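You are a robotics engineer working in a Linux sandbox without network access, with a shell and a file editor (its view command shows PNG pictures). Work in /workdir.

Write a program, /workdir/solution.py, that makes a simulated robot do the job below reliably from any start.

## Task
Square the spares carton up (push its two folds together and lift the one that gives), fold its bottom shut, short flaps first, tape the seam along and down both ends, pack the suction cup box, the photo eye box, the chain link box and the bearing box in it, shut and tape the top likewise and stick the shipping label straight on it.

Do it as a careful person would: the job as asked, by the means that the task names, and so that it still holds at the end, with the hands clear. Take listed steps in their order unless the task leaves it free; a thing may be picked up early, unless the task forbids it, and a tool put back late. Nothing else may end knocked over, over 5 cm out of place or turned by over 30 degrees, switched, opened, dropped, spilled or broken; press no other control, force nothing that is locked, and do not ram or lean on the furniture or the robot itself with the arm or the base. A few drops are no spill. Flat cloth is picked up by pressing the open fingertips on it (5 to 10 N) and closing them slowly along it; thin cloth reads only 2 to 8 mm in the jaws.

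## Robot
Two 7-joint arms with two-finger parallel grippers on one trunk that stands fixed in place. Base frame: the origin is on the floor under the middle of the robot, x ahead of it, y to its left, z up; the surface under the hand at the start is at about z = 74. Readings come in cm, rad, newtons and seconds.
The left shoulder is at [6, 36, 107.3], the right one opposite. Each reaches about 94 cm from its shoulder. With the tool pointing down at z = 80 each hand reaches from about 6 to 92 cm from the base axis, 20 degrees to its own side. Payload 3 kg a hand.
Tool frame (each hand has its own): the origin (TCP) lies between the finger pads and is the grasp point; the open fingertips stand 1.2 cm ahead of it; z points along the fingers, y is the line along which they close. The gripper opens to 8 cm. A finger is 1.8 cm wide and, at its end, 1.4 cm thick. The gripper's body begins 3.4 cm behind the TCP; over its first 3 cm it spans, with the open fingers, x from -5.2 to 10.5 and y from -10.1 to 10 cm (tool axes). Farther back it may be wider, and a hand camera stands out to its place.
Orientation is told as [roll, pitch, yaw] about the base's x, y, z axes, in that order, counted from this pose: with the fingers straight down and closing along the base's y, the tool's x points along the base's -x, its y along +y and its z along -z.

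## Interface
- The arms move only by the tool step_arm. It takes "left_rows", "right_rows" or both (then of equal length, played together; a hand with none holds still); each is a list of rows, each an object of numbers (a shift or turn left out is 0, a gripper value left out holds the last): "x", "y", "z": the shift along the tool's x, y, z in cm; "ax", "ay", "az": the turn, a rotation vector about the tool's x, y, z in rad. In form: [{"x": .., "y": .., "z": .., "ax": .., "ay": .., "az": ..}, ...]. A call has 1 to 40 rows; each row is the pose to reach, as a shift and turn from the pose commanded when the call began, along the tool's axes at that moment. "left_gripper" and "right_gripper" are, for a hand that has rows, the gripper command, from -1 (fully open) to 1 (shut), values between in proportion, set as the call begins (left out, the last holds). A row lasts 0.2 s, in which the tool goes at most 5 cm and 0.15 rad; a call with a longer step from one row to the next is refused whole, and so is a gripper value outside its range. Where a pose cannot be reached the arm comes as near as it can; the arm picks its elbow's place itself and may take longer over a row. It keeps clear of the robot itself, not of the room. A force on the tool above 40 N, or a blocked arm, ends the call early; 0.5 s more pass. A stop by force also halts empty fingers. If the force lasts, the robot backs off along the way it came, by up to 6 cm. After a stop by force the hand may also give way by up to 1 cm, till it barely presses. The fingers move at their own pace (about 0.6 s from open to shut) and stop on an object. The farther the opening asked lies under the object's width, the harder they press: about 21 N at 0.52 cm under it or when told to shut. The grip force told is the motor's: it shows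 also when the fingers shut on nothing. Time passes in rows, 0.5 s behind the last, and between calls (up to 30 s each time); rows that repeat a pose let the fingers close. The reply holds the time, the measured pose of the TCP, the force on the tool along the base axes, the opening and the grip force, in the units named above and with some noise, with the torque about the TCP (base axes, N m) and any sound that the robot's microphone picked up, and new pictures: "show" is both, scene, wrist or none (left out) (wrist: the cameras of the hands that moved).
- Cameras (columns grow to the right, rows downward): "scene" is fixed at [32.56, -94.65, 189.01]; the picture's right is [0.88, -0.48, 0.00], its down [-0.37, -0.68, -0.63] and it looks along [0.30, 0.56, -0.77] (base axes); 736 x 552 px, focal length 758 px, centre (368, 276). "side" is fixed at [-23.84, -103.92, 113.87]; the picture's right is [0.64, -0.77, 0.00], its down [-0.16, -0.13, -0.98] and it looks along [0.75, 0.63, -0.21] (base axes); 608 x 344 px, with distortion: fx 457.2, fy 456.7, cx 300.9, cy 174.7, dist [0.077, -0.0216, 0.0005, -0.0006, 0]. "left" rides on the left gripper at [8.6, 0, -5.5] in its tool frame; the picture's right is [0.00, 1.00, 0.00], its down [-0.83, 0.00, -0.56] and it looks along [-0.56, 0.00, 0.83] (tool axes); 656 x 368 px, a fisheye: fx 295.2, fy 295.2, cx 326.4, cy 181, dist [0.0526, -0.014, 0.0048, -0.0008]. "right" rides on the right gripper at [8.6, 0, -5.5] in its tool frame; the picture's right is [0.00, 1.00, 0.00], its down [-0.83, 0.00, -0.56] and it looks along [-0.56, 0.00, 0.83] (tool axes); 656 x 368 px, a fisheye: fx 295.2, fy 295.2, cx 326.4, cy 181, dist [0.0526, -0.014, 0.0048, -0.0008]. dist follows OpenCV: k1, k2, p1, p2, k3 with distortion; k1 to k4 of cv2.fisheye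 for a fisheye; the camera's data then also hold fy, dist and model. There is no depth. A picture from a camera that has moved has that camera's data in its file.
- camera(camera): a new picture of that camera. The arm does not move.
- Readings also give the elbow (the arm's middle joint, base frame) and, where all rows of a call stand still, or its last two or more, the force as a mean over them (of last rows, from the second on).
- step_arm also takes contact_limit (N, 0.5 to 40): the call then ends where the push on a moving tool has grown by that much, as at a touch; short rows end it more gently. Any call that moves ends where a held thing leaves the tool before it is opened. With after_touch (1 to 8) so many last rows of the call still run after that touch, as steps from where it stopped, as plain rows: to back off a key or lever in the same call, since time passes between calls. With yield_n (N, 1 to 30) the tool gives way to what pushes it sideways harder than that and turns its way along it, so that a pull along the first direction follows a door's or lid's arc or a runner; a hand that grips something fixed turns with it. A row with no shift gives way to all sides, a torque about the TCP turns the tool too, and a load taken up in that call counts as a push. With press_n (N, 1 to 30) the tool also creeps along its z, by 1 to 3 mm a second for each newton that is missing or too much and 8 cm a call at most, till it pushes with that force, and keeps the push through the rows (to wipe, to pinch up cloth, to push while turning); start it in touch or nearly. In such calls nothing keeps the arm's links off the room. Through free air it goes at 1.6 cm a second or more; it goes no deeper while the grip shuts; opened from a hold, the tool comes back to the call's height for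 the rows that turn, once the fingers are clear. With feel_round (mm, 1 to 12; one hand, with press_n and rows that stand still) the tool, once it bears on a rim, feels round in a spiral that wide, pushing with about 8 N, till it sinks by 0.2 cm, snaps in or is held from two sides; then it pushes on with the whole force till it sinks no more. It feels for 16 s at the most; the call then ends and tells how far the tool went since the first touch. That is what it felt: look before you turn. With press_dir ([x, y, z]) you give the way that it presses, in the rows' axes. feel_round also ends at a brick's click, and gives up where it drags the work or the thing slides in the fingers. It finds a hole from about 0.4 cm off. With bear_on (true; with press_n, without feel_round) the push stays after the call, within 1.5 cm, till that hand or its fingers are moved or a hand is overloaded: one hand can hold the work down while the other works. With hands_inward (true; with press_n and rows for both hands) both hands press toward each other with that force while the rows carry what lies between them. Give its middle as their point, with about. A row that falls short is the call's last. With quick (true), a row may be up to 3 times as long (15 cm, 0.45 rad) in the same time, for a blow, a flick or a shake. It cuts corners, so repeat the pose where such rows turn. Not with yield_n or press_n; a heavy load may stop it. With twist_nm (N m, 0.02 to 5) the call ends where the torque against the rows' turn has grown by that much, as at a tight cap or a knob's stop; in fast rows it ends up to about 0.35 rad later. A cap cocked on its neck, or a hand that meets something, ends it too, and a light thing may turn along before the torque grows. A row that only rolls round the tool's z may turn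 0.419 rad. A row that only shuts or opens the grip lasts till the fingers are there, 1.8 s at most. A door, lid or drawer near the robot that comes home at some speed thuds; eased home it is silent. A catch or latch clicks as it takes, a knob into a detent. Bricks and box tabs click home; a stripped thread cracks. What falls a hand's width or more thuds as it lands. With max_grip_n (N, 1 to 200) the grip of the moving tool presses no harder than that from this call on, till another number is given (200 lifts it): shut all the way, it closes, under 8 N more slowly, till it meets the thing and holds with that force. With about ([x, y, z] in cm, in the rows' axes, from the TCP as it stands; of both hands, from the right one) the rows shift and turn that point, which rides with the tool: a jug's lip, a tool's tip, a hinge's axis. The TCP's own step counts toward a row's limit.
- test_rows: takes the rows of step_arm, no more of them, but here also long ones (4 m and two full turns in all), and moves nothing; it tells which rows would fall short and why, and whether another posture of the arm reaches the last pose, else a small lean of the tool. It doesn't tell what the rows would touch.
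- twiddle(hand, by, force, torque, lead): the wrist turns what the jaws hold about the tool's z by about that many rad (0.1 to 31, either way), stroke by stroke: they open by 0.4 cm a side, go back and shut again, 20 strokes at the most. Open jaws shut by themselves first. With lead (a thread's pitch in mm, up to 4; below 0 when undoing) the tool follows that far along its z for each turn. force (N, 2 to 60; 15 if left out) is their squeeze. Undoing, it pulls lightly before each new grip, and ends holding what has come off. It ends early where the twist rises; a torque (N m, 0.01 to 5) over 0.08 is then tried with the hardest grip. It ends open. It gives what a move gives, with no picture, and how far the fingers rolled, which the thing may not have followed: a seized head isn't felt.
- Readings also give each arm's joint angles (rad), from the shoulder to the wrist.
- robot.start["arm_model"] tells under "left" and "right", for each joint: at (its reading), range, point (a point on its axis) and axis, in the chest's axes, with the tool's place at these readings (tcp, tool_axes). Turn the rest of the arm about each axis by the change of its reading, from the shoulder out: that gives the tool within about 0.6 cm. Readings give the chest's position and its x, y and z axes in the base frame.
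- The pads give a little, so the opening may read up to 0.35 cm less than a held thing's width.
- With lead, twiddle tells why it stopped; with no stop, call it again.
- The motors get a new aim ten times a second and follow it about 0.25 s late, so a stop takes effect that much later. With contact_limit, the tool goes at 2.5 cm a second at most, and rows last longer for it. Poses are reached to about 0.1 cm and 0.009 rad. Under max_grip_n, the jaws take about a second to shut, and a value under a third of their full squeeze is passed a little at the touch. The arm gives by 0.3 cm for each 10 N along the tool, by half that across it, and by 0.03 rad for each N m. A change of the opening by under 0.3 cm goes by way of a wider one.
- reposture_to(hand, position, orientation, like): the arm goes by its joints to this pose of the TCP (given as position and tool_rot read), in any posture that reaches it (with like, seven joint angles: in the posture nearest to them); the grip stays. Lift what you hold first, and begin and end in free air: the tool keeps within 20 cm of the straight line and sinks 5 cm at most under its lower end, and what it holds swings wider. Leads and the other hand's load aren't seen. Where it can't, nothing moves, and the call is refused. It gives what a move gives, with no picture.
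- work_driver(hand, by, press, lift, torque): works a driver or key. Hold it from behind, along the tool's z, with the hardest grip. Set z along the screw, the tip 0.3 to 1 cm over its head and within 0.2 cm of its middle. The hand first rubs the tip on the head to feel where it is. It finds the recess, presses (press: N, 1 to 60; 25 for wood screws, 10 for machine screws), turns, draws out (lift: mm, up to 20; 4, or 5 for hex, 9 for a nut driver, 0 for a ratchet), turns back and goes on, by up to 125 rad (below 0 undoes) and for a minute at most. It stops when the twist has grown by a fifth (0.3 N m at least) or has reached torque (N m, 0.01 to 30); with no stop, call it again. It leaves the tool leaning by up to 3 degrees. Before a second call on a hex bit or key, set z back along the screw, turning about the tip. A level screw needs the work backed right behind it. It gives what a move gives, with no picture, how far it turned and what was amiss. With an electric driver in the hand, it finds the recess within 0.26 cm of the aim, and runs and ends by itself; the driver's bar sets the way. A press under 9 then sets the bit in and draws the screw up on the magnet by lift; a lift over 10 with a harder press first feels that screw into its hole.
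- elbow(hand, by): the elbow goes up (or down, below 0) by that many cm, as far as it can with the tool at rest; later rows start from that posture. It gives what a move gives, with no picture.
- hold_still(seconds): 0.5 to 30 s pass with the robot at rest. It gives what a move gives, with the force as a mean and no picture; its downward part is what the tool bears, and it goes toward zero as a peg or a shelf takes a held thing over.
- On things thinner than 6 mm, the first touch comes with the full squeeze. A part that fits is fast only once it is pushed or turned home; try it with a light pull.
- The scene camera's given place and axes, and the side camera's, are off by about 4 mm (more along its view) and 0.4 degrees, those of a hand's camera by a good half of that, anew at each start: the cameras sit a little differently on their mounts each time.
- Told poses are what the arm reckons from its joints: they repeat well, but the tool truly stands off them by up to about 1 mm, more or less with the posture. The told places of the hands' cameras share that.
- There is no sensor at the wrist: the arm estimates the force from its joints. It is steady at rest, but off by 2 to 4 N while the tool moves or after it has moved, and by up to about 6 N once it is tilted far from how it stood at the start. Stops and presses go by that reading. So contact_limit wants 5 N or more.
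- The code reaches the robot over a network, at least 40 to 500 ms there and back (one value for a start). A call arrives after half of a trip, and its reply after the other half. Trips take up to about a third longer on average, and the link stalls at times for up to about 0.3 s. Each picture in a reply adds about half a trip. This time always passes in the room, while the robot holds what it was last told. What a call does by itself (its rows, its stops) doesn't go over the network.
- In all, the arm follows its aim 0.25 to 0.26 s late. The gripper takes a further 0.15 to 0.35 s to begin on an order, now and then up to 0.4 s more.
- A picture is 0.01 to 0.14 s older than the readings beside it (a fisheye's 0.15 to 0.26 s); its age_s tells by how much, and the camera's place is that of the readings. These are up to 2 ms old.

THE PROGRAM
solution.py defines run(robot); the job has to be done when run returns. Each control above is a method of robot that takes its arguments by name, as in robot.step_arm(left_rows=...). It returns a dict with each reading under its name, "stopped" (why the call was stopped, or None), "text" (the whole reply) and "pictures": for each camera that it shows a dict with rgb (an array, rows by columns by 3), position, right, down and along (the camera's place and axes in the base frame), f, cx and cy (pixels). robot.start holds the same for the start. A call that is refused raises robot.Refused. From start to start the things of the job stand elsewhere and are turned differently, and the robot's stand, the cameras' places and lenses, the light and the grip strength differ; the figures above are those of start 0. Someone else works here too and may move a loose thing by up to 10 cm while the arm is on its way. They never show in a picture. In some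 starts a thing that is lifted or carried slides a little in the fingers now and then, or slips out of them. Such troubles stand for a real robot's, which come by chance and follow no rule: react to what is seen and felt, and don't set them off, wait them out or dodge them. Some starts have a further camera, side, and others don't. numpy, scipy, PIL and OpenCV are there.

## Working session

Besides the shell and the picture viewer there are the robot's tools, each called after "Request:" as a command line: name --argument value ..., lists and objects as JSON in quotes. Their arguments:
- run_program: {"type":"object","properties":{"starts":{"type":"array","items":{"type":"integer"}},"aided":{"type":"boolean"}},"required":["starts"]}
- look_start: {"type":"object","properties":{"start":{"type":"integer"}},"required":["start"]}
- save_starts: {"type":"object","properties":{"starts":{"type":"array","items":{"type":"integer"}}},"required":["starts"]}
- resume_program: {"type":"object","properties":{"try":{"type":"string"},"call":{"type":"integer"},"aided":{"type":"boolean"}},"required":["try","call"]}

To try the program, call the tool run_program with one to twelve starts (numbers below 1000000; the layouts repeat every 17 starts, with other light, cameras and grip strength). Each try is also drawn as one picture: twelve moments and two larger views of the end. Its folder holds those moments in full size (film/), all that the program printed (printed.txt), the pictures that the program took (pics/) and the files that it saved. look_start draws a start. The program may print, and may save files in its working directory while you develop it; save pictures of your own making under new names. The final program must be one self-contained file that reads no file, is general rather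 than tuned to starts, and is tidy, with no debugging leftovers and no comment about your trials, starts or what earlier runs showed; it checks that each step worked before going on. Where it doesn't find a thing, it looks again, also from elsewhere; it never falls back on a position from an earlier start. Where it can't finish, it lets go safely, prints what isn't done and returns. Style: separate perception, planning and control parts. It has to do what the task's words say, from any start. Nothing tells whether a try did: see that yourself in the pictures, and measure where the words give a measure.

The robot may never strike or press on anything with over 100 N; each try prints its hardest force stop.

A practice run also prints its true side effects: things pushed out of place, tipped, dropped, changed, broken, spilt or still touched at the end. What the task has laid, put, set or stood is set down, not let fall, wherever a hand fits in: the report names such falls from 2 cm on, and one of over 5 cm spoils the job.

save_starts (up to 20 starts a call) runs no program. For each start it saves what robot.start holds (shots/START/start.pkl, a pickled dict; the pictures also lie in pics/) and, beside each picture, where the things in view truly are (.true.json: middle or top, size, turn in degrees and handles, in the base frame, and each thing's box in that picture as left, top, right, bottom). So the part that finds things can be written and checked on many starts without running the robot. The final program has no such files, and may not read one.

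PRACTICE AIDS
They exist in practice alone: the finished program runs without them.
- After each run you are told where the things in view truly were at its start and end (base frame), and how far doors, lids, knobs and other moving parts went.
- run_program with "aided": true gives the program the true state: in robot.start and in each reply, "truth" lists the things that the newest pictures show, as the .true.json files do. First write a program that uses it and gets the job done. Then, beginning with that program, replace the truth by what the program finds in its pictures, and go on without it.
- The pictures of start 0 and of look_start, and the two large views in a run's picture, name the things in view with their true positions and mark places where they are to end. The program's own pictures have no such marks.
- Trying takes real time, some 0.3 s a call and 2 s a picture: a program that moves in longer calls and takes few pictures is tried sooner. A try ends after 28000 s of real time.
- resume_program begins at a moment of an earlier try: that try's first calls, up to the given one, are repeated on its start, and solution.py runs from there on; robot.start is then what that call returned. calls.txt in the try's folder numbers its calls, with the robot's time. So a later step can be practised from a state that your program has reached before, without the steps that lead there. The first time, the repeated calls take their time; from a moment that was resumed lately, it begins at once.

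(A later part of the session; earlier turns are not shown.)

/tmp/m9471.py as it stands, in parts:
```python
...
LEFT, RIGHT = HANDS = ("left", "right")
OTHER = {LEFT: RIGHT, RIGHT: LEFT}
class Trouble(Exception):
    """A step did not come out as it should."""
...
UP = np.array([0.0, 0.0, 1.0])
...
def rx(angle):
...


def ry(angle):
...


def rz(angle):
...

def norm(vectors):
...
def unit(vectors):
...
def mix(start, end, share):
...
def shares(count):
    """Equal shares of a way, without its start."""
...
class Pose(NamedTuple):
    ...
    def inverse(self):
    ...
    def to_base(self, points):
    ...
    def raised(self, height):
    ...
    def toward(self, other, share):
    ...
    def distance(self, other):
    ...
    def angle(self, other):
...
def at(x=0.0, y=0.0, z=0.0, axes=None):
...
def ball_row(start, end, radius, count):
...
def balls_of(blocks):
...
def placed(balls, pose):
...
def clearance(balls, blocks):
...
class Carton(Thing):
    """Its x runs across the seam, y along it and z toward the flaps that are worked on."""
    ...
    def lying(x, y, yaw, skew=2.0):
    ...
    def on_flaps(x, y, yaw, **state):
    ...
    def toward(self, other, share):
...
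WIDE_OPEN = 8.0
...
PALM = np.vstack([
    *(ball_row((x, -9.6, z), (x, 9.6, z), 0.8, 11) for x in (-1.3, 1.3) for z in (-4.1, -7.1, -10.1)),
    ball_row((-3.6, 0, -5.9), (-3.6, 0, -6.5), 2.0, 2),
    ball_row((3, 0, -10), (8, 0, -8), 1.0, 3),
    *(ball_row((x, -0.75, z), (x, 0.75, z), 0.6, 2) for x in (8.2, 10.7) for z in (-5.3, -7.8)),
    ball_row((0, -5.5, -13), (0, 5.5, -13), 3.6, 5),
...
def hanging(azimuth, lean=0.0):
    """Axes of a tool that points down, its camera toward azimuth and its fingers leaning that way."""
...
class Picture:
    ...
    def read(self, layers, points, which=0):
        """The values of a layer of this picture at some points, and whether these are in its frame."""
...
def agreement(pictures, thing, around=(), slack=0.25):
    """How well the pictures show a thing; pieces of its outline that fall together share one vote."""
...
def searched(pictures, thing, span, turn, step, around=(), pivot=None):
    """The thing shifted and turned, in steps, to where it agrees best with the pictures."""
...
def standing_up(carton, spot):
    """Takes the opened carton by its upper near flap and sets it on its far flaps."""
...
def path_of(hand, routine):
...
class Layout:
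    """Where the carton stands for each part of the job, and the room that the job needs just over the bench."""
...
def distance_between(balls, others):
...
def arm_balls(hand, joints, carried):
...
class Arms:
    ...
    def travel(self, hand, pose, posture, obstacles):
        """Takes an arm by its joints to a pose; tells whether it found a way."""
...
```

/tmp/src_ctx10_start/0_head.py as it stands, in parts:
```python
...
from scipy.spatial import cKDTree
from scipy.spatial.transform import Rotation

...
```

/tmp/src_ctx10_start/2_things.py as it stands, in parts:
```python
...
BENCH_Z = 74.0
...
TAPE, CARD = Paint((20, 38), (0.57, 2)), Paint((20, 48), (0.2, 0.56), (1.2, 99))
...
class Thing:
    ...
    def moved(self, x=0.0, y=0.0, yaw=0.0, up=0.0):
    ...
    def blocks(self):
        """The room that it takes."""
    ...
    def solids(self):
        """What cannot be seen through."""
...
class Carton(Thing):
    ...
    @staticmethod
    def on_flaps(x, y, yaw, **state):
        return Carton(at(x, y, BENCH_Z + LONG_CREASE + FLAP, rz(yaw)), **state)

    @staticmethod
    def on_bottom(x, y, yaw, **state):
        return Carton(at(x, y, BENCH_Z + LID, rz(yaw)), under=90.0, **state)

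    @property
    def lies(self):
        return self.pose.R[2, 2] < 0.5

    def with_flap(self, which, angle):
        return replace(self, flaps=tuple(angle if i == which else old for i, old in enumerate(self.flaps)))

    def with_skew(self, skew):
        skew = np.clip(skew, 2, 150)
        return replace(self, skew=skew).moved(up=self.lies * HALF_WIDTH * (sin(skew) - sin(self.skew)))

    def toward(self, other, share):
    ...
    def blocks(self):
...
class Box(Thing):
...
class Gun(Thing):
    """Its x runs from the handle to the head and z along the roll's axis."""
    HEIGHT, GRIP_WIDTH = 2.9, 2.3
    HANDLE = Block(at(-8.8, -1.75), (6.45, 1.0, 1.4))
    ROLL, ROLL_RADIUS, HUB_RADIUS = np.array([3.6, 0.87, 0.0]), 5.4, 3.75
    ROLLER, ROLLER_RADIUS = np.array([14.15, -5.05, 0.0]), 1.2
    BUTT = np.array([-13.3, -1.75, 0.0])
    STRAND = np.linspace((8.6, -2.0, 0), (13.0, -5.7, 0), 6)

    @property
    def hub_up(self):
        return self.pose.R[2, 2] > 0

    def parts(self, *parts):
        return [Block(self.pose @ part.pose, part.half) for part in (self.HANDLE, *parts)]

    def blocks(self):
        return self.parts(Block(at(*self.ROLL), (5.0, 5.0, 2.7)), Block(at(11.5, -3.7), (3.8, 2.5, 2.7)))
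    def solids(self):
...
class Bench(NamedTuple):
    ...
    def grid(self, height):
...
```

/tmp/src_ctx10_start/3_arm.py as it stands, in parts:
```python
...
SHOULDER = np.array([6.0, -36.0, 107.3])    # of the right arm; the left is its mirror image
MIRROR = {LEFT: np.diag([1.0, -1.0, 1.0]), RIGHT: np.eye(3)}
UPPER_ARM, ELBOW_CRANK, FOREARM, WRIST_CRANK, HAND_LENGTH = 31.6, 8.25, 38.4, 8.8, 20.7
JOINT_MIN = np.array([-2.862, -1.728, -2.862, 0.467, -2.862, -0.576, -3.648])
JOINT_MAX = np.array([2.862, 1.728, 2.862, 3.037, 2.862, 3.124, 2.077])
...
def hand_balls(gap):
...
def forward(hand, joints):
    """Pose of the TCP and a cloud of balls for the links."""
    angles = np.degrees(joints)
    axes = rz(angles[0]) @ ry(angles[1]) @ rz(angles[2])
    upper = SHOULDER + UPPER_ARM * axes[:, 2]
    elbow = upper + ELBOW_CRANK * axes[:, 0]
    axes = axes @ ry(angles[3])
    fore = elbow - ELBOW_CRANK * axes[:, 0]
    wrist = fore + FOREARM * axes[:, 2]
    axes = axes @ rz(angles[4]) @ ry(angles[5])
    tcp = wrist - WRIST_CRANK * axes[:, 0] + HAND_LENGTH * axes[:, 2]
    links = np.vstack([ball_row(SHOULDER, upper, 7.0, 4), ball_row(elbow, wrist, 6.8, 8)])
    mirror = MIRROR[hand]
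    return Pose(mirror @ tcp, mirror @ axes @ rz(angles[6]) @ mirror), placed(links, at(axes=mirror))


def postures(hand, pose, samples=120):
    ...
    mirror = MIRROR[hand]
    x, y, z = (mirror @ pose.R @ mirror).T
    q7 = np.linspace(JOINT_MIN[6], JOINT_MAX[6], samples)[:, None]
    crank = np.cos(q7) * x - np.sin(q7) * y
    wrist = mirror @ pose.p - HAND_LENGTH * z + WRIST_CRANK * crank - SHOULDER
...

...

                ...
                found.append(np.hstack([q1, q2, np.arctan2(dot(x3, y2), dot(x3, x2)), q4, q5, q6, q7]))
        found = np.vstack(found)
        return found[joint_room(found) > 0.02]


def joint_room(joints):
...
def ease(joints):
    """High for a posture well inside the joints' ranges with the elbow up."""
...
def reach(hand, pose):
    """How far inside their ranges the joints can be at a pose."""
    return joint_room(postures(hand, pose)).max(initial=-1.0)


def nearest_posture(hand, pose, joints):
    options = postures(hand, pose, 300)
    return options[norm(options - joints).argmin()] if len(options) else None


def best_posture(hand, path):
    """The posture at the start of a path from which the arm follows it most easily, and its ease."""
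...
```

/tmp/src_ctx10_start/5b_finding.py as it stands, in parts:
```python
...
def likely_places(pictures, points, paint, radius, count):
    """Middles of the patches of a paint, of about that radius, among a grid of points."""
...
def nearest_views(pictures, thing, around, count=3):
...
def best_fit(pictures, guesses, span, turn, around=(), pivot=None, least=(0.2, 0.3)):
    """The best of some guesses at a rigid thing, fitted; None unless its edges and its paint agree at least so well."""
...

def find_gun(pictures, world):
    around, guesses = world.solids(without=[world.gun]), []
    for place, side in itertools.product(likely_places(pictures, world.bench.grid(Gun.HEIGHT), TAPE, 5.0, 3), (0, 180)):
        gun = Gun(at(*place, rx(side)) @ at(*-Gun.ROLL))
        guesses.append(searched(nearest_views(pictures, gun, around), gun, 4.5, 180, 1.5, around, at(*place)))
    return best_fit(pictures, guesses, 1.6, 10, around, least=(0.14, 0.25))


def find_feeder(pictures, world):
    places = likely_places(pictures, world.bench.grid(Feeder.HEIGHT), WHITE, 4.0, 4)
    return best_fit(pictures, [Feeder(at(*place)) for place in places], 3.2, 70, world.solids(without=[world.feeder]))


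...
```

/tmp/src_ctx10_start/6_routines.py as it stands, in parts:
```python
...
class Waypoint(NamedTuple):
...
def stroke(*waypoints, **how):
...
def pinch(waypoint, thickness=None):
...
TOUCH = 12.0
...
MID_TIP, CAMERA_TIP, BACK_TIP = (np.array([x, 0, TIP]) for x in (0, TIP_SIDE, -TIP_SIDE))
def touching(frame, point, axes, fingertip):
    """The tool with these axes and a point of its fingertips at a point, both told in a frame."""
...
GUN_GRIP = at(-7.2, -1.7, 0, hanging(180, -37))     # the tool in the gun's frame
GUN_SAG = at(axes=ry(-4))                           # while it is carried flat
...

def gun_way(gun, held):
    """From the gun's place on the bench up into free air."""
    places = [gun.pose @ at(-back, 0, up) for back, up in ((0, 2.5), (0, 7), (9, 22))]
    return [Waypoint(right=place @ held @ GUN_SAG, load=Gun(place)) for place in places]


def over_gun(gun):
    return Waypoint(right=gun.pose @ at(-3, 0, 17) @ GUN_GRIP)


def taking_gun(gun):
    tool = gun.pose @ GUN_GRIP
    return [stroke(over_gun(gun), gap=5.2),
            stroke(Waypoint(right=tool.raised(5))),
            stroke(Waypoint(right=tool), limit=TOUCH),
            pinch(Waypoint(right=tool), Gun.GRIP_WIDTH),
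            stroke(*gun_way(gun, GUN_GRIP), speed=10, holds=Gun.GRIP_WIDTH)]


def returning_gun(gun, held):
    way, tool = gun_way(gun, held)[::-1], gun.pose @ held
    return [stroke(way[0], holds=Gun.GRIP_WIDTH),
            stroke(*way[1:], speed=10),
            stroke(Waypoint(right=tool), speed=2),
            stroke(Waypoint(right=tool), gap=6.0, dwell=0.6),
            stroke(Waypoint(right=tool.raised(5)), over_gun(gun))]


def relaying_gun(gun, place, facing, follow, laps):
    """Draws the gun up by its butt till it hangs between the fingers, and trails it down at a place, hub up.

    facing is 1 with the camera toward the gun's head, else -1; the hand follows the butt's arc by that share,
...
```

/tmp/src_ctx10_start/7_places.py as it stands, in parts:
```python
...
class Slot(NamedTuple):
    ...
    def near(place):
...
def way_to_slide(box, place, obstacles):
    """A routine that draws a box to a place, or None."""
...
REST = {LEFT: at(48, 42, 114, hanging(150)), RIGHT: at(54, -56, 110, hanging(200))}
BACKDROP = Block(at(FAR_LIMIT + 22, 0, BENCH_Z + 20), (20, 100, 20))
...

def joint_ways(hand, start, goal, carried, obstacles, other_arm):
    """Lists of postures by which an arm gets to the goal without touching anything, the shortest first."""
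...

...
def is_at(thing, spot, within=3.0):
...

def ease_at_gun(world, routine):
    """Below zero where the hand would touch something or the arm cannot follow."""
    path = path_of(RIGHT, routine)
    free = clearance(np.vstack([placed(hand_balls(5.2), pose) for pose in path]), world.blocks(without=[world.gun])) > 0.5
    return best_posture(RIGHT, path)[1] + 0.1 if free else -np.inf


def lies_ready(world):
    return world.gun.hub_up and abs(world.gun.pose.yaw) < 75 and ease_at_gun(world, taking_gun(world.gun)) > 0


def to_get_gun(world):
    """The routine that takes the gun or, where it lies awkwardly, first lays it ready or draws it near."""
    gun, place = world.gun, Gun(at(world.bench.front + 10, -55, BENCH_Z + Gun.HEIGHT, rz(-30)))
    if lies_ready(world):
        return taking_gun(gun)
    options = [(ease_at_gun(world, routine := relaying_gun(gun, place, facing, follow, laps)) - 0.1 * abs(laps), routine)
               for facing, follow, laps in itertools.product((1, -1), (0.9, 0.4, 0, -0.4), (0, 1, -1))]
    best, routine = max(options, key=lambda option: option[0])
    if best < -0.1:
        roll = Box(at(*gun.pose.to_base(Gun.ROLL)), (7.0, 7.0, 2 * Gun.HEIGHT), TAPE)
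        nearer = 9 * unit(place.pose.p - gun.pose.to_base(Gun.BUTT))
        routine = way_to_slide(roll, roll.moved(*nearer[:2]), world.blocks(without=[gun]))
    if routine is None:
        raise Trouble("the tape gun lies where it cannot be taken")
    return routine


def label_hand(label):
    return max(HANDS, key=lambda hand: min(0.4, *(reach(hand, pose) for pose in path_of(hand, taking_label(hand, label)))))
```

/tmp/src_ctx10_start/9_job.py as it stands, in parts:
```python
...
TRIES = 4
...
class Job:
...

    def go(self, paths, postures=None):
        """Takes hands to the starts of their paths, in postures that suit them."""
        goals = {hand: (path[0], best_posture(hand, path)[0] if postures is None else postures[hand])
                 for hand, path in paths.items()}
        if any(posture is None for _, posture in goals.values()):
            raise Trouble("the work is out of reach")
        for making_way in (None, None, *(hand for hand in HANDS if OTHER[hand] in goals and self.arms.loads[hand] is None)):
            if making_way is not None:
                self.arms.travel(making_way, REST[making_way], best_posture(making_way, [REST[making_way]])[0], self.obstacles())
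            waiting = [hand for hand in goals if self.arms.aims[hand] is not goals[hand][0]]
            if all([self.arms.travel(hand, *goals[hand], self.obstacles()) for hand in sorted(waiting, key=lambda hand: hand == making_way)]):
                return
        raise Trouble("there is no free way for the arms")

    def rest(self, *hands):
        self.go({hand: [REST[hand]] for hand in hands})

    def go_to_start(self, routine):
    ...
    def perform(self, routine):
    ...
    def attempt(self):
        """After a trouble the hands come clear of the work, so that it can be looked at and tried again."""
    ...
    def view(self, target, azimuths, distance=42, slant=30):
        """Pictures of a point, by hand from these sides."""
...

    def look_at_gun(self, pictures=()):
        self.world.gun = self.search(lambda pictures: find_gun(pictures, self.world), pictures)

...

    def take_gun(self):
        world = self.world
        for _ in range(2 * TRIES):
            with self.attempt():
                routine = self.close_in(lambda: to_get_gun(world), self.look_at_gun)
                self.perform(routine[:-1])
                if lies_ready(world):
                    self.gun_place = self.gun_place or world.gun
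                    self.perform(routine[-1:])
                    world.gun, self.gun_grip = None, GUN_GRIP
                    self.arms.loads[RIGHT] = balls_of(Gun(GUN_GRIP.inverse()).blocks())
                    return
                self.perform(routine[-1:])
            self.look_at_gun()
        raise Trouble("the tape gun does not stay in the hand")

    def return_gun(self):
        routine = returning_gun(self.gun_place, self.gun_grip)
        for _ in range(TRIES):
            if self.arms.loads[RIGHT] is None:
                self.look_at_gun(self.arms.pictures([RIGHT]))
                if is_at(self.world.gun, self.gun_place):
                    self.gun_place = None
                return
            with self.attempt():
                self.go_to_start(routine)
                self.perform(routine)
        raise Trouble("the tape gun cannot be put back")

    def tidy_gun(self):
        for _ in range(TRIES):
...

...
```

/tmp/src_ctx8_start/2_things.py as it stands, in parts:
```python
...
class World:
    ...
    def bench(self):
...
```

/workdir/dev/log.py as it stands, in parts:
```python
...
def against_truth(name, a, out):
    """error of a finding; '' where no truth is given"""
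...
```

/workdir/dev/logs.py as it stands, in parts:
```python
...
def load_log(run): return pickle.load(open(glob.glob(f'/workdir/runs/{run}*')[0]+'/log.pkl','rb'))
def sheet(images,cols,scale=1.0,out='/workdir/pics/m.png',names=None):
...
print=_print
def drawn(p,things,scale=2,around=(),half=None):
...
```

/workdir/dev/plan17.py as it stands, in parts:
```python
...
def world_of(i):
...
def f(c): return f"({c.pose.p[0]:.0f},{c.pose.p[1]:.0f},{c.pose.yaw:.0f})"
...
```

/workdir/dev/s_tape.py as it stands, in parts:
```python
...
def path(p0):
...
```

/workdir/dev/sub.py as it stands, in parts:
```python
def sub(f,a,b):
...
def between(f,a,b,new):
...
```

```bash
cd /workdir; python3 - <<'E'
import sys; sys.path.insert(0,'dev')
from sub import *
sub('src/3_arm.py','''    axes = axes @ rz(angles[4]) @ ry(angles[5])
    tcp = wrist - WRIST_CRANK * axes[:, 0] + HAND_LENGTH * axes[:, 2]
    links = np.vstack([ball_row(SHOULDER, upper, 7.0, 4), ball_row(elbow, wrist, 6.8, 8)])
    mirror = MIRROR[hand]
''','''    axes, mirror = axes @ rz(angles[4]) @ ry(angles[5]), MIRROR[hand]
    tcp = wrist - WRIST_CRANK * axes[:, 0] + HAND_LENGTH * axes[:, 2]
    bracket = wrist + 7.8 * mirror[1, 1] * axes[:, 1]       # on the same side of both forearms
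    links = np.vstack([ball_row(SHOULDER, upper, 7.0, 4), ball_row(elbow, wrist, 6.8, 8),
                       ball_row(bracket, mix(bracket, fore, 0.3), 5.2, 3)])
''')
E
cat > /tmp/r2.py <<'E'
exec(open('/workdir/dev/logs.py').read())
B=lambda h,q: arm_balls(h,np.array(q),hand_balls(8))
L=B(LEFT,[0.52,0.42,-0.09,1.61,0.26,1.16,-1.82])
for q in ([1.55,0.5,-1.24,1.92,0.53,1.11,-0.91],[0.85,0.44,-0.6,1.69,0.34,1.23,-1.43],[1.27,0.21,-0.94,1.8,0.21,1.31,-1.03],[0.47,0.22,-0.07,1.89,0.02,1.03,0.4],[0.4,0.24,0.04,1.86,-0.01,1.04,0.44]): print(round(distance_between(L,B(RIGHT,q)),1),end=' ')
print()
for x in (60,61,61.6,62,63,64,65):
    c=Carton.lying(x,-26,-1,30); r=standing_up(c,Carton.on_flaps(66,-18,20,skew=30)); P=path_of(RIGHT,r)
    print(x,*best_posture(RIGHT,P),np.round([reach(RIGHT,p) for p in P[:4]],2))
E
OMP_NUM_THREADS=1 python3 /tmp/r2.py; OMP_NUM_THREADS=1 python3 - <<'E'
exec(open('/workdir/dev/plan17.py').read().split("if __name__")[0])
for i in range(17):
    L=Layout(world_of(i)); print(i,*[f(getattr(L,k)) for k in 'opening standing folding taping turned packing labelling'.split()])
E
```

```text
4.2 6.8 9.6 2.1 0.1 
60 [-0.96 -0.4   0.66  2.89  1.8   1.05 -0.42] 0.05233747458909266 [0.34 0.38 0.47 0.47]
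61 [-1.   -0.38  0.72  2.86  1.81  1.05 -0.42] 0.04547441392216538 [0.34 0.4  0.49 0.49]
61.6 [-2.16  1.34  1.29  2.81 -1.54  0.23  1.74] -0.12194303141050461 [0.34 0.42 0.5  0.5 ]
62 [ 1.07 -0.96 -1.3   2.84  1.26 -0.03 -0.38] -0.24498387716536218 [0.34 0.42 0.51 0.51]
63 [-1.08 -0.33  0.81  2.8   1.82  1.03 -0.42] 0.12046911988126516 [0.34 0.44 0.53 0.53]
64 [-0.27 -0.2   0.02  2.76  1.76  0.81 -0.47] 0.2671715254491598 [0.34 0.47 0.56 0.56]
65 [-0.21 -0.17 -0.03  2.73  1.76  0.8  -0.47] 0.28320689920808245 [0.34 0.49 0.58 0.58]
0 (64,-28,-0) (66,-18,20) (65,-14,58) (66,-16,30) (66,-15,5) (65,-7,57) (64,-35,10)
1 (61,-28,-0) (66,-18,20) (65,-14,58) (66,-16,30) (66,-15,5) (65,-7,57) (63,-35,10)
2 (64,-28,-0) (66,-18,20) (65,-14,58) (66,-16,30) (66,-15,5) (65,-7,57) (64,-35,10)
3 (64,-28,-0) (66,-18,20) (65,-14,58) (66,-16,30) (66,-15,5) (62,-7,57) (63,-35,10)
4 (64,-28,-0) (66,-18,20) (65,-14,58) (66,-16,30) (66,-15,5) (65,-7,57) (63,-35,10)
5 (64,-28,-0) (66,-18,20) (65,-14,58) (66,-16,30) (66,-15,5) (65,-7,57) (63,-35,10)
6 (64,-28,-0) (66,-18,20) (65,-14,58) (66,-16,30) (66,-15,5) (65,-7,57) (63,-35,10)
7 (64,-28,-0) (66,-18,20) (65,-14,58) (66,-16,30) (66,-15,5) (65,-7,57) (63,-35,10)
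8 (64,-28,-0) (66,-18,20) (65,-14,58) (66,-16,30) (66,-15,5) (65,-7,57) (63,-35,10)
9 (64,-26,-0) (66,-18,20) (65,-14,58) (66,-16,30) (66,-15,5) (65,-7,57) (63,-35,10)
10 (64,-28,-0) (66,-18,20) (65,-14,58) (66,-16,30) (66,-15,5) (65,-7,57) (63,-35,10)
11 (64,-28,-0) (66,-18,20) (65,-14,58) (66,-16,30) (66,-15,5) (65,-7,57) (63,-35,10)
12 (64,-28,-0) (66,-18,20) (65,-14,58) (66,-16,30) (66,-15,5) (65,-7,57) (63,-35,10)
13 (64,-28,-0) (66,-18,20) (65,-14,58) (66,-16,30) (66,-15,5) (65,-7,57) (63,-35,10)
14 (60,-28,-0) (66,-18,20) (64,-16,58) (65,-16,30) (63,-15,5) (62,-13,47) (63,-35,10)
15 (64,-28,-0) (66,-18,20) (65,-14,58) (66,-16,30) (66,-15,5) (65,-7,57) (63,-35,10)
16 (64,-28,-0) (66,-18,20) (65,-14,58) (66,-16,30) (66,-15,5) (65,-7,57) (63,-35,10)
```

```bash
cd /workdir; grep -n bracket src/3_arm.py; cat > /tmp/r3.py <<'E'
exec(open('/workdir/dev/logs.py').read())
def B(h,q,sign,gap=8):
    q=np.array(q); t,l=forward(h,q); w=l[11,:3]; l=l.copy()
    if sign<0:
        d=l[12,:3]-w; l[12:,:3]-=2*d*np.array([1,.85,.7])[:,None]
    return np.vstack([l,placed(hand_balls(gap),t)])
for sl in (1,-1):
  for sr in (1,-1):
    L=B(LEFT,[0.52,0.42,-0.09,1.61,0.26,1.16,-1.82],sl); out=[]
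    for q in ([1.55,0.5,-1.24,1.92,0.53,1.11,-0.91],[0.85,0.44,-0.6,1.69,0.34,1.23,-1.43],[1.27,0.21,-0.94,1.8,0.21,1.31,-1.03],[0.47,0.22,-0.07,1.89,0.02,1.03,0.4],[0.4,0.24,0.04,1.86,-0.01,1.04,0.44]):
        R=B(RIGHT,q,sr); D=norm(L[:,None,:3]-R[:,:3])-L[:,3:]-R[:,3]; i,j=np.unravel_index(D.argmin(),D.shape); out.append(f'{D.min():.1f}({i},{j})')
    print(sl,sr,out)
print(B(RIGHT,[1.55,0.5,-1.24,1.92,0.53,1.11,-0.91],1)[[3,4,11,12,-19,-17]], B(LEFT,[0.52,0.42,-0.09,1.61,0.26,1.16,-1.82],1)[[3,4,11,12,-19,-17]],sep='\n')
E
OMP_NUM_THREADS=1 python3 /tmp/r3.py; ls runs/053_start35/film
```

```text
52:    bracket = wrist + 7.8 * mirror[1, 1] * axes[:, 1]       # on the same side of both forearms
54:                       ball_row(bracket, mix(bracket, fore, 0.3), 5.2, 3)])
1 1 ['4.2(11,12)', '6.8(11,12)', '9.6(82,81)', '2.1(82,36)', '0.1(82,36)']
1 -1 ['5.6(81,82)', '8.4(25,82)', '9.6(82,81)', '2.1(82,36)', '0.1(82,36)']
-1 1 ['-1.4(12,12)', '1.4(12,12)', '3.8(12,12)', '2.1(82,36)', '0.1(82,36)']
-1 -1 ['3.4(12,11)', '7.6(12,11)', '5.9(12,98)', '2.1(82,36)', '0.1(82,36)']
[[  6.32 -20.85 135.03   7.  ]
 [ 14.16 -18.66 133.75   6.8 ]
 [ 51.13 -10.92 122.96   6.8 ]
 [ 50.38  -3.16 122.95   5.2 ]
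 [ 59.88 -10.09 118.24   5.3 ]
 [ 59.9  -10.08 126.24   5.3 ]]
[[ 17.18  29.6  136.15   7.  ]
 [ 24.06  26.51 132.8    6.8 ]
 [ 58.71  10.68 123.24   6.8 ]
 [ 61.13  17.94 121.72   5.2 ]
 [ 66.48   7.03 118.15   5.3 ]
 [ 67.39   8.36 125.99   5.3 ]]
00_0s.png
01_7s.png
02_13s.png
03_19s.png
04_26s.png
05_31s.png
06_38s.png
07_43s.png
08_50s.png
09_56s.png
10_62s.png
11_64s.png
```

View /workdir/runs/053_start35/film.png

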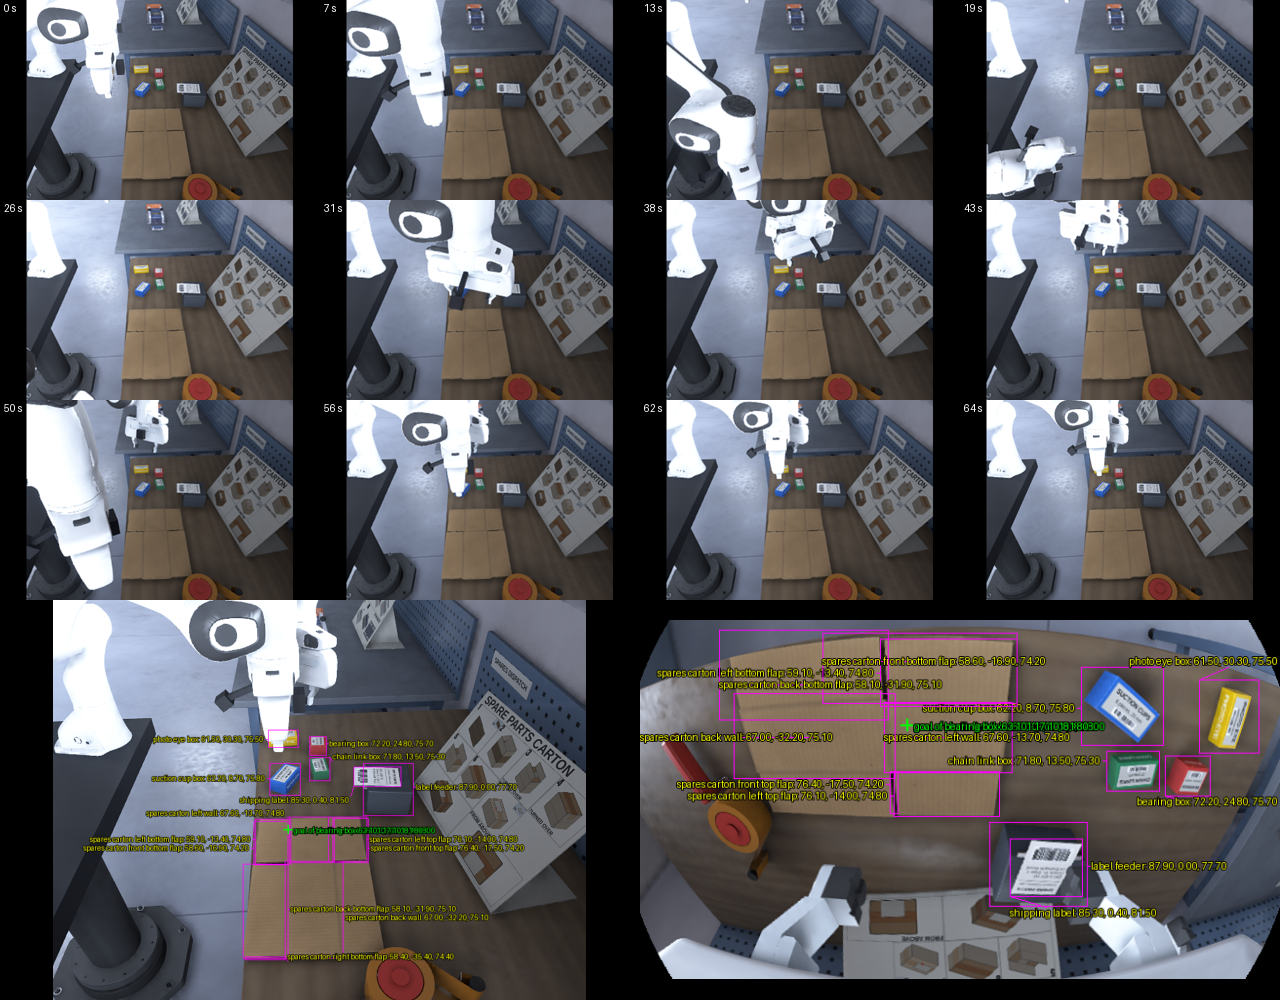

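```bash
cd /workdir; python3 - <<'E'
import sys; sys.path.insert(0,'dev')
from sub import *
between('src/3_arm.py','    axes, mirror = axes @ rz(angles[4])','    mirror = MIRROR[hand]\n    x, y, z','''    axes, mirror = axes @ rz(angles[4]) @ ry(angles[5]), MIRROR[hand]
    tcp = wrist - WRIST_CRANK * axes[:, 0] + HAND_LENGTH * axes[:, 2]
    bracket = wrist + 7.8 * axes[:, 1]
    links = np.vstack([ball_row(SHOULDER, upper, 7.0, 4), ball_row(elbow, wrist, 6.8, 8),
                       ball_row(bracket, mix(bracket, fore, 0.3), 5.2, 3)])
    return Pose(mirror @ tcp, mirror @ axes @ rz(angles[6]) @ mirror), placed(links, at(axes=mirror))


def solutions(hand, pose, q7):
    """For a column of angles of the last joint, the four postures that reach a pose; not a number where there is none."""
''')
sub('src/3_arm.py','''    q7 = np.linspace(JOINT_MIN[6], JOINT_MAX[6], samples)[:, None]
''','')
sub('src/3_arm.py','''        found = np.vstack(found)
        return found[joint_room(found) > 0.02]
''','''    return np.array(found)


def postures(hand, pose, passes=2):
    """The joint angles that reach a pose; each pass spreads them more evenly."""
    last = np.linspace(JOINT_MIN[6], JOINT_MAX[6], 120)
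    for _ in range(passes):
        steps = norm(np.diff(np.nan_to_num(solutions(hand, pose, last[:, None])), axis=1)).max(0)
        way = np.r_[0, np.cumsum(steps.clip(max=1))]
        last = np.interp(np.linspace(0, way[-1], 260), way, last)
    found = np.vstack(solutions(hand, pose, last[:, None]))
    return found[joint_room(found) > 0.02]
''')
sub('src/3_arm.py','joint_room(postures(hand, pose)).max','joint_room(postures(hand, pose, passes=0)).max')
sub('src/3_arm.py','''    options = postures(hand, pose, 300)
    return''','''    options = postures(hand, pose)
    return''')
between('src/3_arm.py','def best_posture',None,'''def best_posture(hand, path, shunned=()):
    """The posture at the start of a path from which the arm follows it most easily, and its ease."""
    starts = postures(hand, path[0])[::2]
    starts = starts[np.argsort(-ease(starts))[:60]]
    joints, worst = starts, ease(starts)
    for pose in (start.toward(end, share) for start, end in zip(path, path[1:])
                 for share in shares(max(start.distance(end) / 8, start.angle(end) / 12))):
        options = postures(hand, pose)
        if not len(options) or not len(joints):
            return None, -np.inf
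        steps = cdist(joints, options)
        joints = options[(steps ** 2 + np.maximum(0.45 - joint_room(options), 0) ** 2).argmin(1)]
        worst = np.where(steps.min(1) > 0.9, -np.inf, np.minimum(worst, ease(joints)))
    if not len(starts) or worst.max() == -np.inf:
        return None, -np.inf
    best = (worst + 0.2 * ease(starts) - sum(0.3 * (norm(starts - other) < 0.7) for other in shunned)).argmax()
    return starts[best], worst[best]
''')
sub('src/0_head.py','from scipy.spatial.transform','from scipy.spatial.distance import cdist\nfrom scipy.spatial.transform')
E
sed -i 's/^for x in (60,61,61.6,62,63,64,65):/t0=time.time()\nfor x in (59,60,60.5,61,61.3,61.6,62,62.5,63,64,65):/' /tmp/r2.py; echo 'print((time.time()-t0)/11)' >> /tmp/r2.py; OMP_NUM_THREADS=1 python3 /tmp/r2.py
```

```text
-1.4 1.4 3.8 2.1 0.1 
59 [-0.31 -0.35  0.    2.9   1.71  0.83 -0.46] 0.12547501607868689 [0.33 0.35 0.44 0.44]
60 [-0.29 -0.32 -0.    2.87  1.73  0.82 -0.47] 0.1562646170378008 [0.34 0.38 0.47 0.47]
60.5 [-0.27 -0.3  -0.01  2.86  1.73  0.82 -0.47] 0.17029940180218323 [0.34 0.39 0.47 0.47]
61 [-0.28 -0.28  0.    2.84  1.74  0.82 -0.47] 0.18273997647141474 [0.34 0.4  0.49 0.49]
61.3 [-0.47 -0.28  0.19  2.84  1.75  0.87 -0.46] 0.132384949723514 [0.34 0.41 0.49 0.49]
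61.6 [-0.28 -0.27  0.    2.83  1.74  0.82 -0.47] 0.19965481136626187 [0.34 0.42 0.5  0.5 ]
62 [-0.26 -0.25 -0.01  2.82  1.74  0.81 -0.47] 0.2154871530070131 [0.34 0.42 0.51 0.51]
62.5 [-0.27 -0.24  0.    2.8   1.75  0.81 -0.47] 0.23091220982689076 [0.34 0.43 0.52 0.52]
63 [-0.25 -0.23 -0.01  2.79  1.75  0.81 -0.47] 0.24517191381153425 [0.34 0.44 0.53 0.53]
64 [-0.25 -0.2  -0.    2.76  1.76  0.8  -0.47] 0.27493112546317167 [0.34 0.47 0.56 0.56]
65 [-0.23 -0.17 -0.01  2.73  1.77  0.8  -0.47] 0.3049404851160229 [0.34 0.49 0.58 0.58]
0.05763231624256481
```

```bash
cd /workdir; python3 - <<'E'
import sys; sys.path.insert(0,'dev')
from sub import *
sub('src/7_places.py','''def joint_ways(''','''def start_postures(paths):
    """Postures for the hands at the starts of their paths, the easiest first."""
    shunned = []
    for _ in range(3):
        found = {hand: best_posture(hand, path, shunned)[0] for hand, path in paths.items()}
        if any(posture is None for posture in found.values()):
            return
        shunned += found.values()
        if len(found) < 2 or distance_between(*(arm_balls(hand, found[hand], hand_balls(WIDE_OPEN)) for hand in HANDS)) > 1:
            yield found


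def joint_ways(''')
between('src/9_job.py','    def go(self','    def rest(','''    def go(self, paths, postures=None):
        """Takes hands to the starts of their paths, in postures that suit them; an empty hand makes way if need be."""
        arms, obstacles = self.arms, self.obstacles()
        empty = [hand for hand in HANDS if OTHER[hand] in paths and arms.loads[hand] is None]
        for goals in [postures] if postures else start_postures(paths):
            for making_way in (None, None, *empty):
                if making_way is not None:
                    arms.travel(making_way, REST[making_way], best_posture(making_way, [REST[making_way]])[0], obstacles)
                waiting = sorted((hand for hand in paths if arms.aims[hand] is not paths[hand][0]), key=lambda hand: hand == making_way)
                if all([arms.travel(hand, paths[hand][0], goals[hand], obstacles) for hand in waiting]):
                    return
        raise Trouble("the arms find no way to the work")

''')
E
tail -n 16 runs/052_start37/lines.txt | cut -c1-260; for s in 2 9; do grep -n -i -B2 -A3 "left the tool" runs/049_start$s/lines.txt | cut -c1-220; done; grep -h "SLID\|slid" runs/052*/lines.txt | awk '{print $1,$(NF-4),$(NF-3),$(NF-2),$(NF-1),$NF}' | tr '\n' ';' | cut -c1-1500
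```

```text
  [1214] find_carton C(62.5,-6.5,57) k90 f-0,67,-77,65 e0.1/0/2 5s
  [1231] track_carton C(62.4,-6.5,57) k90 f-0,67,-77,65 e0.0/0/0
  [1281] find_carton C(62.5,-6.6,57) k91 f51,85,35,89 e0.1/0/1
  [1292] track_carton C(62.5,-6.5,57) k91 f51,85,35,89 e0.1/0/0
  [1315] find_carton C(66.4,-15.8,30) k91 f51,86,35,87 e0.0/0/1 6s
11 taping the top [1315]
  [1327] find_gun G(86.3,-62.3,76.9,26) e0.6 roller[-0.5 -0.5  0. ]
  [1362] find_held G(82.2,-43.3,95.2,-150) e0.2 roller[ 0. -0. -0.] slid [ 0.1  0.  -0.3] 0
  [1362] track_carton C(66.5,-15.8,30) k91 f51,86,35,87 e0.1/0/0
  [1373] heard thud
  [1373] TROUBLE s11 stopped in row 9 (right hand): the held thing left the tool < tape:2307 use_gun:2370 run_tape:2392 roll:2383 [ 64. -12.  86.] [ 84. -47.  97.]
  [1382] find_gun None 
  [1413] find_gun None  6s
  [1463] find_gun None  9s
  [1463] TROUBLE s11 a thing is not to be seen < tape:2308 return_gun:2336 look_at_gun:2163  [ 48.  42. 114.] [ 68. -27. 104.]
FAILED clock 1479 calls 786 pics 106 real 1618 cpu 217
45-8 packing the chain link box [794]
46-  [803] find_box ch B(79.0,23.6,75.3,0)
47:  [814] TROUBLE stopped in row 9 (left hand): the held thing left the tool; the commanded pose is now the measured one < put_in:1643 play:1319 send:1344 [71. 24. 92.] [ 54. -56. 110.]
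48-  [829] find_packed ch None
49-  [853] find_box ch B(80.9,20.9,75.3,-17)
50-  [859] find_box ch B(80.9,20.9,75.3,-17)
--
68-  [1220] find_gun G(77.4,-65.8,76.9,15)
69-  [1235] heard thud
70:  [1235] TROUBLE stopped (right hand): the held thing left the tool; the commanded pose is now the measured one < tape:1666 use_gun:1681 go:1436 travel:1377 [ 54.  -7. 110.] [ 73. -59. 116.]
71-  [1245] find_carton C(66.5,-15.8,30) k90 f52,87,36,87
72-  [1245] is_taped False
73-Traceback (most recent call last):
30-  [406] find_gun G(85.7,-52.7,76.9,-12)
31-  [416] heard thud
32:  [416] TROUBLE stopped in row 14 (right hand): the held thing left the tool; the commanded pose is now the measured one < tape:1665 perform:1453 play:1319 send:1344 [ 54.  -8. 117.] [ 72. -51.  96.]
33-  [427] find_carton C(66.1,-16.0,30) k90 f50,87,50,87
34-  [427] is_taped False
35-  [433] find_gun G(77.1,-66.5,76.7,-19)
[602] [ 0.1 0. -0.2] 1;[947] [ 0. -0. -0.] 0;[1008] [ 0. -0. 0.4] 0;[1066] slid [-0. 0. 0.] 1;[1226] [ 0. -0. -0.1] 2;[1448] slid [-0. -0. -0.3] 0;[631] slid [0.3 0. 0.1] 3;[999] slid [0. 0. 0.2] 1;[1055] slid [-0. 0. 0.1] 1;[1108] slid [-0. 0. 0.] 1;[1160] slid [-0. -0. 0.2] 1;[1383] slid [0.1 0. 0.1] 2;[606] [ 0.1 0. -0.3] 0;[922] 0.2 0. -0. ] 0;[974] [0.1 0. 0. ] 1;[1031] slid [-0. -0. -0.1] 1;[1090] [ 0.1 -0. -0.1] 0;[1362] [ 0.1 0. -0.3] 0;[554] [ 0.3 -0. 0.1] 4;[863] slid [0.1 0. 0.1] 1;[913] slid [0.1 0. 0.1] 0;[967] 0.1 0. -0. ] 1;[1022] 0.1 -0. -0. ] 2;[1226] 0.4 0. -0. ] 4;[1384] slid [0.3 0. 0.1] 4;[502] [ 0.7 0. -0.2] 3;[650] [ 0.5 0. -0.6] 1;[970] [ 0.1 -0. -0.2] 1;[1023] [ 0. 0. -0.1] 1;[1078] slid [-0.1 -0. -0.2] 0;[1127] slid [-0.1 -0. -0.3] 2;[1331] [ 0.4 0. -0.3] 1;
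```

View /workdir/runs/052_start37/film.png

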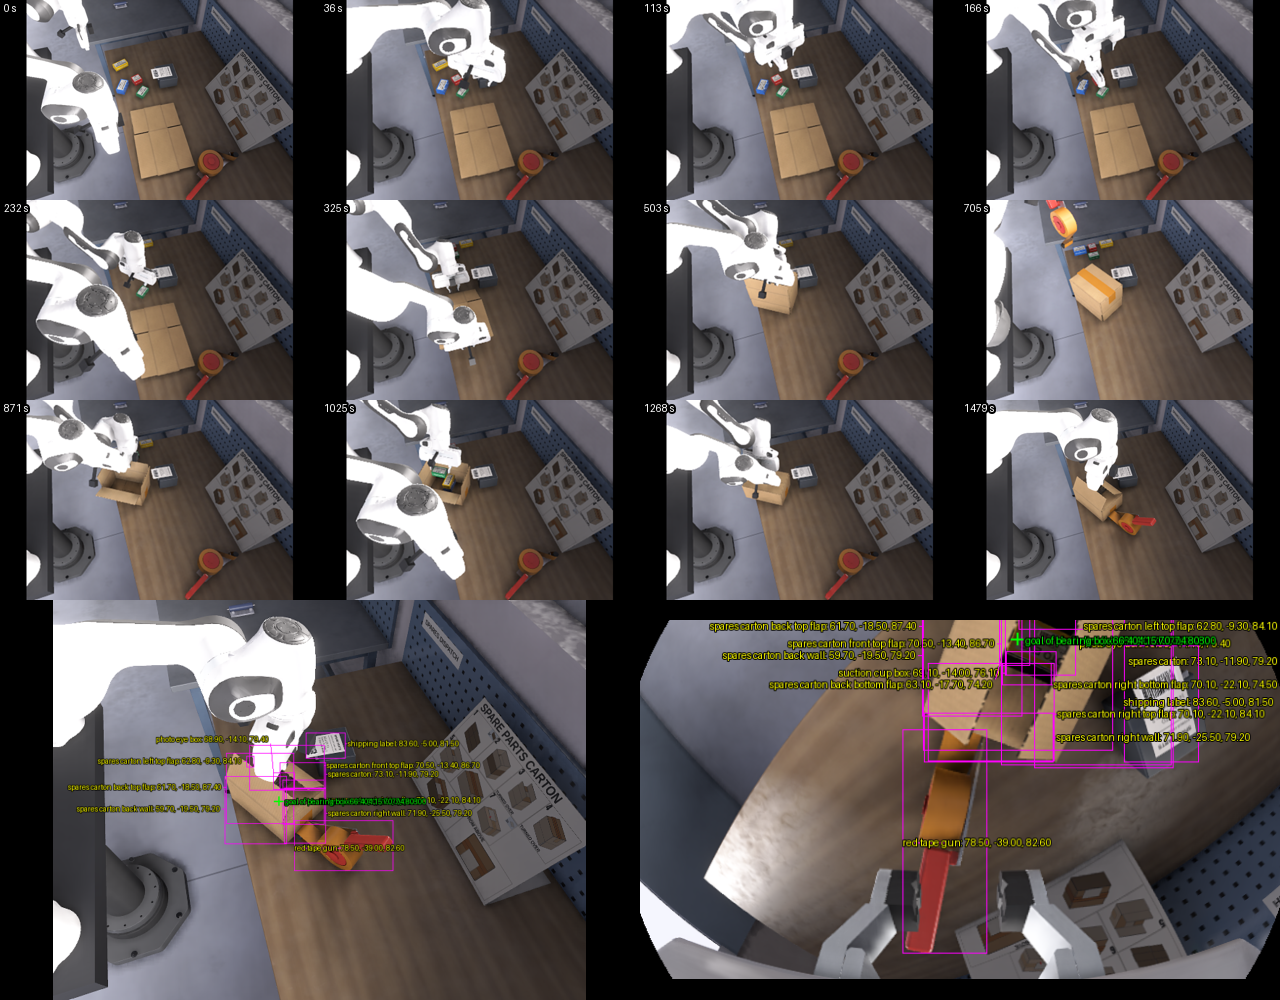

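```bash
cd /workdir; grep -c start_postures src/7_places.py src/9_job.py; python3 - <<'E'
import sys; sys.path.insert(0,'dev')
from sub import *
sub('src/2_things.py','''    @property
    def hub_up(self):
        return self.pose.R[2, 2] > 0
''','''    WAYS_TO_REST = ((HEIGHT, rx(0)), (HEIGHT, rx(180)),      # height of the roll's middle, and the axes
                    (5.4, ry(48) @ rx(-90)), (5.4, ry(-21) @ rx(-90)), (5.9, ry(-6) @ rx(90)))

    @property
    def hub_up(self):
        return self.pose.R[2, 2] > 0.5

    @property
    def stands(self):
        return abs(self.pose.R[2, 2]) < 0.5

    def toppled(self, way):
        x, y, _ = self.pose.to_base(self.ROLL) + self.HEIGHT * way
        edge = at(x, y, BENCH_Z, np.c_[way, np.cross(UP, way), UP])
        return Gun(edge @ at(axes=ry(90)) @ edge.inverse() @ self.pose)
''')
sub('src/2_things.py','''(13.0, -5.7, 0), 6)

    WAYS''','''(13.0, -5.7, 0), 6)
    WAYS''')
between('src/5b_finding.py','def find_gun','def find_feeder','''def find_gun(pictures, world):
    around, guesses = world.solids(without=[world.gun]), []
    for height, axes in Gun.WAYS_TO_REST:
        for place in likely_places(pictures, world.bench.grid(height), TAPE, 5.0, 3):
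            gun = Gun(at(*place, axes) @ at(*-Gun.ROLL))
            guesses.append(searched(nearest_views(pictures, gun, around), gun, 4.5, 180, 1.5, around, at(*place)))
    guesses.sort(key=lambda gun: agreement(pictures, gun, around, 0.9))
    return best_fit(pictures, guesses[-5:], 1.6, 10, around, least=(0.14, 0.25))


''')
between('src/6_routines.py','def gun_way','def returning_gun','''def gun_way(gun, held):
    """From the gun's place on the bench up into free air."""
    steps = ((0, 1), (4, 4)) if gun.stands else ((0, 2.5), (0, 7), (9, 22))
    places = [gun.pose.raised(up) @ at(-back) for back, up in steps]
    return [Waypoint(right=place @ held @ GUN_SAG, load=Gun(place)) for place in places]


def over_gun(gun, back=3.0, off=17.0):
    return Waypoint(right=gun.pose @ at(-back, 0, off) @ GUN_GRIP)


def taking_gun(gun):
    return [stroke(over_gun(gun), gap=5.2),
            stroke(over_gun(gun, 0, 5)),
            stroke(over_gun(gun, 0, 0), limit=TOUCH),
            pinch(over_gun(gun, 0, 0), Gun.GRIP_WIDTH),
            stroke(*gun_way(gun, GUN_GRIP), speed=10, holds=Gun.GRIP_WIDTH)]


def toppling_gun(gun, way, axes):
    """Tips a gun that stands on its edge onto its side."""
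    def at_roll(ahead, up=0.0):
        return Waypoint(right=touching(at(*gun.pose.to_base(Gun.ROLL) + ahead * way), (0, 0, 3.2 + up), axes, MID_TIP))

    return [stroke(at_roll(-7.5, 18), gap=1.0),
            stroke(at_roll(-7.5), limit=TOUCH),
            stroke(at_roll(2), speed=2.5),
            stroke(at_roll(2, 18))]


''')
between('src/7_places.py','def ease_at_gun','def label_hand','''def ease_at_gun(world, routine):
    """Below zero where the hand would touch something or the arm cannot follow."""
    path = path_of(RIGHT, routine)
    free = clearance(np.vstack([placed(hand_balls(5.2), pose) for pose in path]), world.obstacles(without=[world.gun]) + [BACKDROP]) > 0.5
    return best_posture(RIGHT, path)[1] + 0.1 if free else -np.inf


def is_ready(world):
    return (world.gun.hub_up or world.gun.stands) and ease_at_gun(world, taking_gun(world.gun)) > 0


def ways_to_topple(world):
    """Toward the side where the gun finds more room."""
    def room(way):
        balls = balls_of(gun.toppled(way).blocks())
        return min(clearance(balls, world.blocks(without=[gun]) + [BACKDROP]), balls[:, 0].mean() - world.bench.front - 5, -1)

    gun = world.gun
    way = max(-gun.pose.R[:, 2], gun.pose.R[:, 2], key=room)
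    for turn, lean in itertools.product(range(0, 360, 45), (0, 25, -25)):
        routine = toppling_gun(gun, way, hanging(gun.pose.heading + turn, lean))
        if clearance(np.vstack([placed(PALM, pose) for pose in path_of(RIGHT, routine[:2])]), gun.blocks()) > 1:
            yield routine


def ways_to_relay(world):
    place = Gun(at(world.bench.front + 10, -55, BENCH_Z + Gun.HEIGHT, rz(-30)))
    return [relaying_gun(world.gun, place, facing, follow, laps)
            for laps, facing, follow in itertools.product((0, 1, -1), (1, -1), (0.9, 0.4, 0, -0.4))]


def to_get_gun(world):
    """The routine that takes the gun or, where it rests awkwardly, first lays it ready or draws it near."""
    gun = world.gun
    if is_ready(world):
        return taking_gun(gun)
    options = [(round(ease_at_gun(world, routine), 1), routine) for routine in (ways_to_topple if gun.stands else ways_to_relay)(world)]
    best, routine = max(options, key=lambda option: option[0], default=(-np.inf, None))
    if best < -0.1:
        roll = Box(at(*gun.pose.to_base(Gun.ROLL)), (7.0, 7.0, 2 * Gun.HEIGHT), TAPE)
        nearer = 9 * unit((world.bench.front + 10, -55) - gun.pose.to_base(Gun.BUTT)[:2])
        routine = None if gun.stands else way_to_slide(roll, roll.moved(*nearer), world.blocks(without=[gun]))
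    if routine is None:
        raise Trouble("the tape gun lies where it cannot be taken")
    return routine


''')
sub('src/9_job.py','''    def look_at_gun(self, pictures=()):
        self.world.gun''','''    def look_at_gun(self, near):
        target = np.r_[max(near.p[0], self.world.bench.front + 12), near.p[1], BENCH_Z]
        pictures = [picture for azimuth in (130, 210) for picture in self.view(target, {RIGHT: azimuth}, 42, 20)]
        self.world.gun''')
between('src/9_job.py','    def take_gun','    def tidy_gun','''    def take_gun(self):
        world, arms = self.world, self.arms
        self.look_at_gun(world.gun.pose)
        self.gun_place = self.gun_place or world.gun
        for _ in range(2 * TRIES):
            routine = to_get_gun(world)
            with self.attempt():
                self.go_to_start(routine)
                self.perform(routine)
                if is_ready(world):
                    world.gun, self.gun_grip = None, GUN_GRIP
                    arms.loads[RIGHT] = balls_of(Gun(GUN_GRIP.inverse()).blocks())
                    return
            self.look_at_gun(arms.pose(RIGHT))
        raise Trouble("the tape gun does not stay in the hand")

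    def return_gun(self):
        routine = returning_gun(self.gun_place, self.gun_grip)
        for _ in range(TRIES):
            if self.arms.loads[RIGHT] is None:
                self.look_at_gun(self.arms.pose(RIGHT) @ GUN_GRIP.inverse())
                if is_at(self.world.gun, self.gun_place):
                    self.gun_place = None
                return
            with self.attempt():
                self.go_to_start(routine)
                self.perform(routine)
        raise Trouble("the tape gun cannot be put back")

''')
E
cat > /tmp/g1.py <<'E'
exec(open('/workdir/dev/logs.py').read())
ims=[]
for s,n,a,k,o in [e for e in load_log('052_start37') if e[1]=='find_gun'][-3:]:
    t=time.time(); g=find_gun(*a); print(len(a[0]),g and (g.pose.p,round(g.pose.heading),g.pose.R[2],agreement(a[0],g,a[1].solids()),against_truth(n,a,g)),round(time.time()-t,1))
    if g:
        w=replace(a[1],gun=g); t=time.time(); print(' ready',is_ready(w),ease_at_gun(w,taking_gun(g)),best_posture(RIGHT,path_of(RIGHT,taking_gun(g))),[round(ease_at_gun(w,r),1) for r in ways_to_topple(w)],round(time.time()-t,1))
        ims+=[drawn(p,[g],2,half=200) for p in nearest_views(a[0],g,(),2)]
sheet(ims,3)
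E
OMP_NUM_THREADS=1 python3 /tmp/g1.py
```

```text
src/7_places.py:1
src/9_job.py:1
1 None 2.8
4 (array([ 78.33, -38.93,  82.66]), 124, array([-0.74, -0.67,  0.  ]), Agreement(total=np.float64(293.4598333333334), edges=np.float64(0.43886149951784004), paint=np.float64(0.8852739726027398)), 'e0.2 roller[ 0.1 -0.5 -0.1]') 7.6
 ready True 0.2000116651247811 (array([-0.48,  0.57, -0.05,  1.85,  1.26,  1.25,  1.62]), np.float64(0.1000116651247811)) [np.float64(0.5), -inf, -inf, -inf, -inf, -inf, -inf] 0.1
7 (array([ 78.28, -38.9 ,  82.66]), 124, array([-0.74, -0.67,  0.  ]), Agreement(total=np.float64(322.82239285714286), edges=np.float64(0.44497336900625917), paint=np.float64(0.8172891566265059)), 'e0.2 roller[ 0.  -0.4 -0.1]') 11.0
 ready True 0.20126008183719613 (array([-0.43,  0.57, -0.1 ,  1.85,  1.29,  1.27,  1.61]), np.float64(0.1012600818371961)) [np.float64(0.5), -inf, -inf, -inf, -inf, -inf, -inf] 0.1
```

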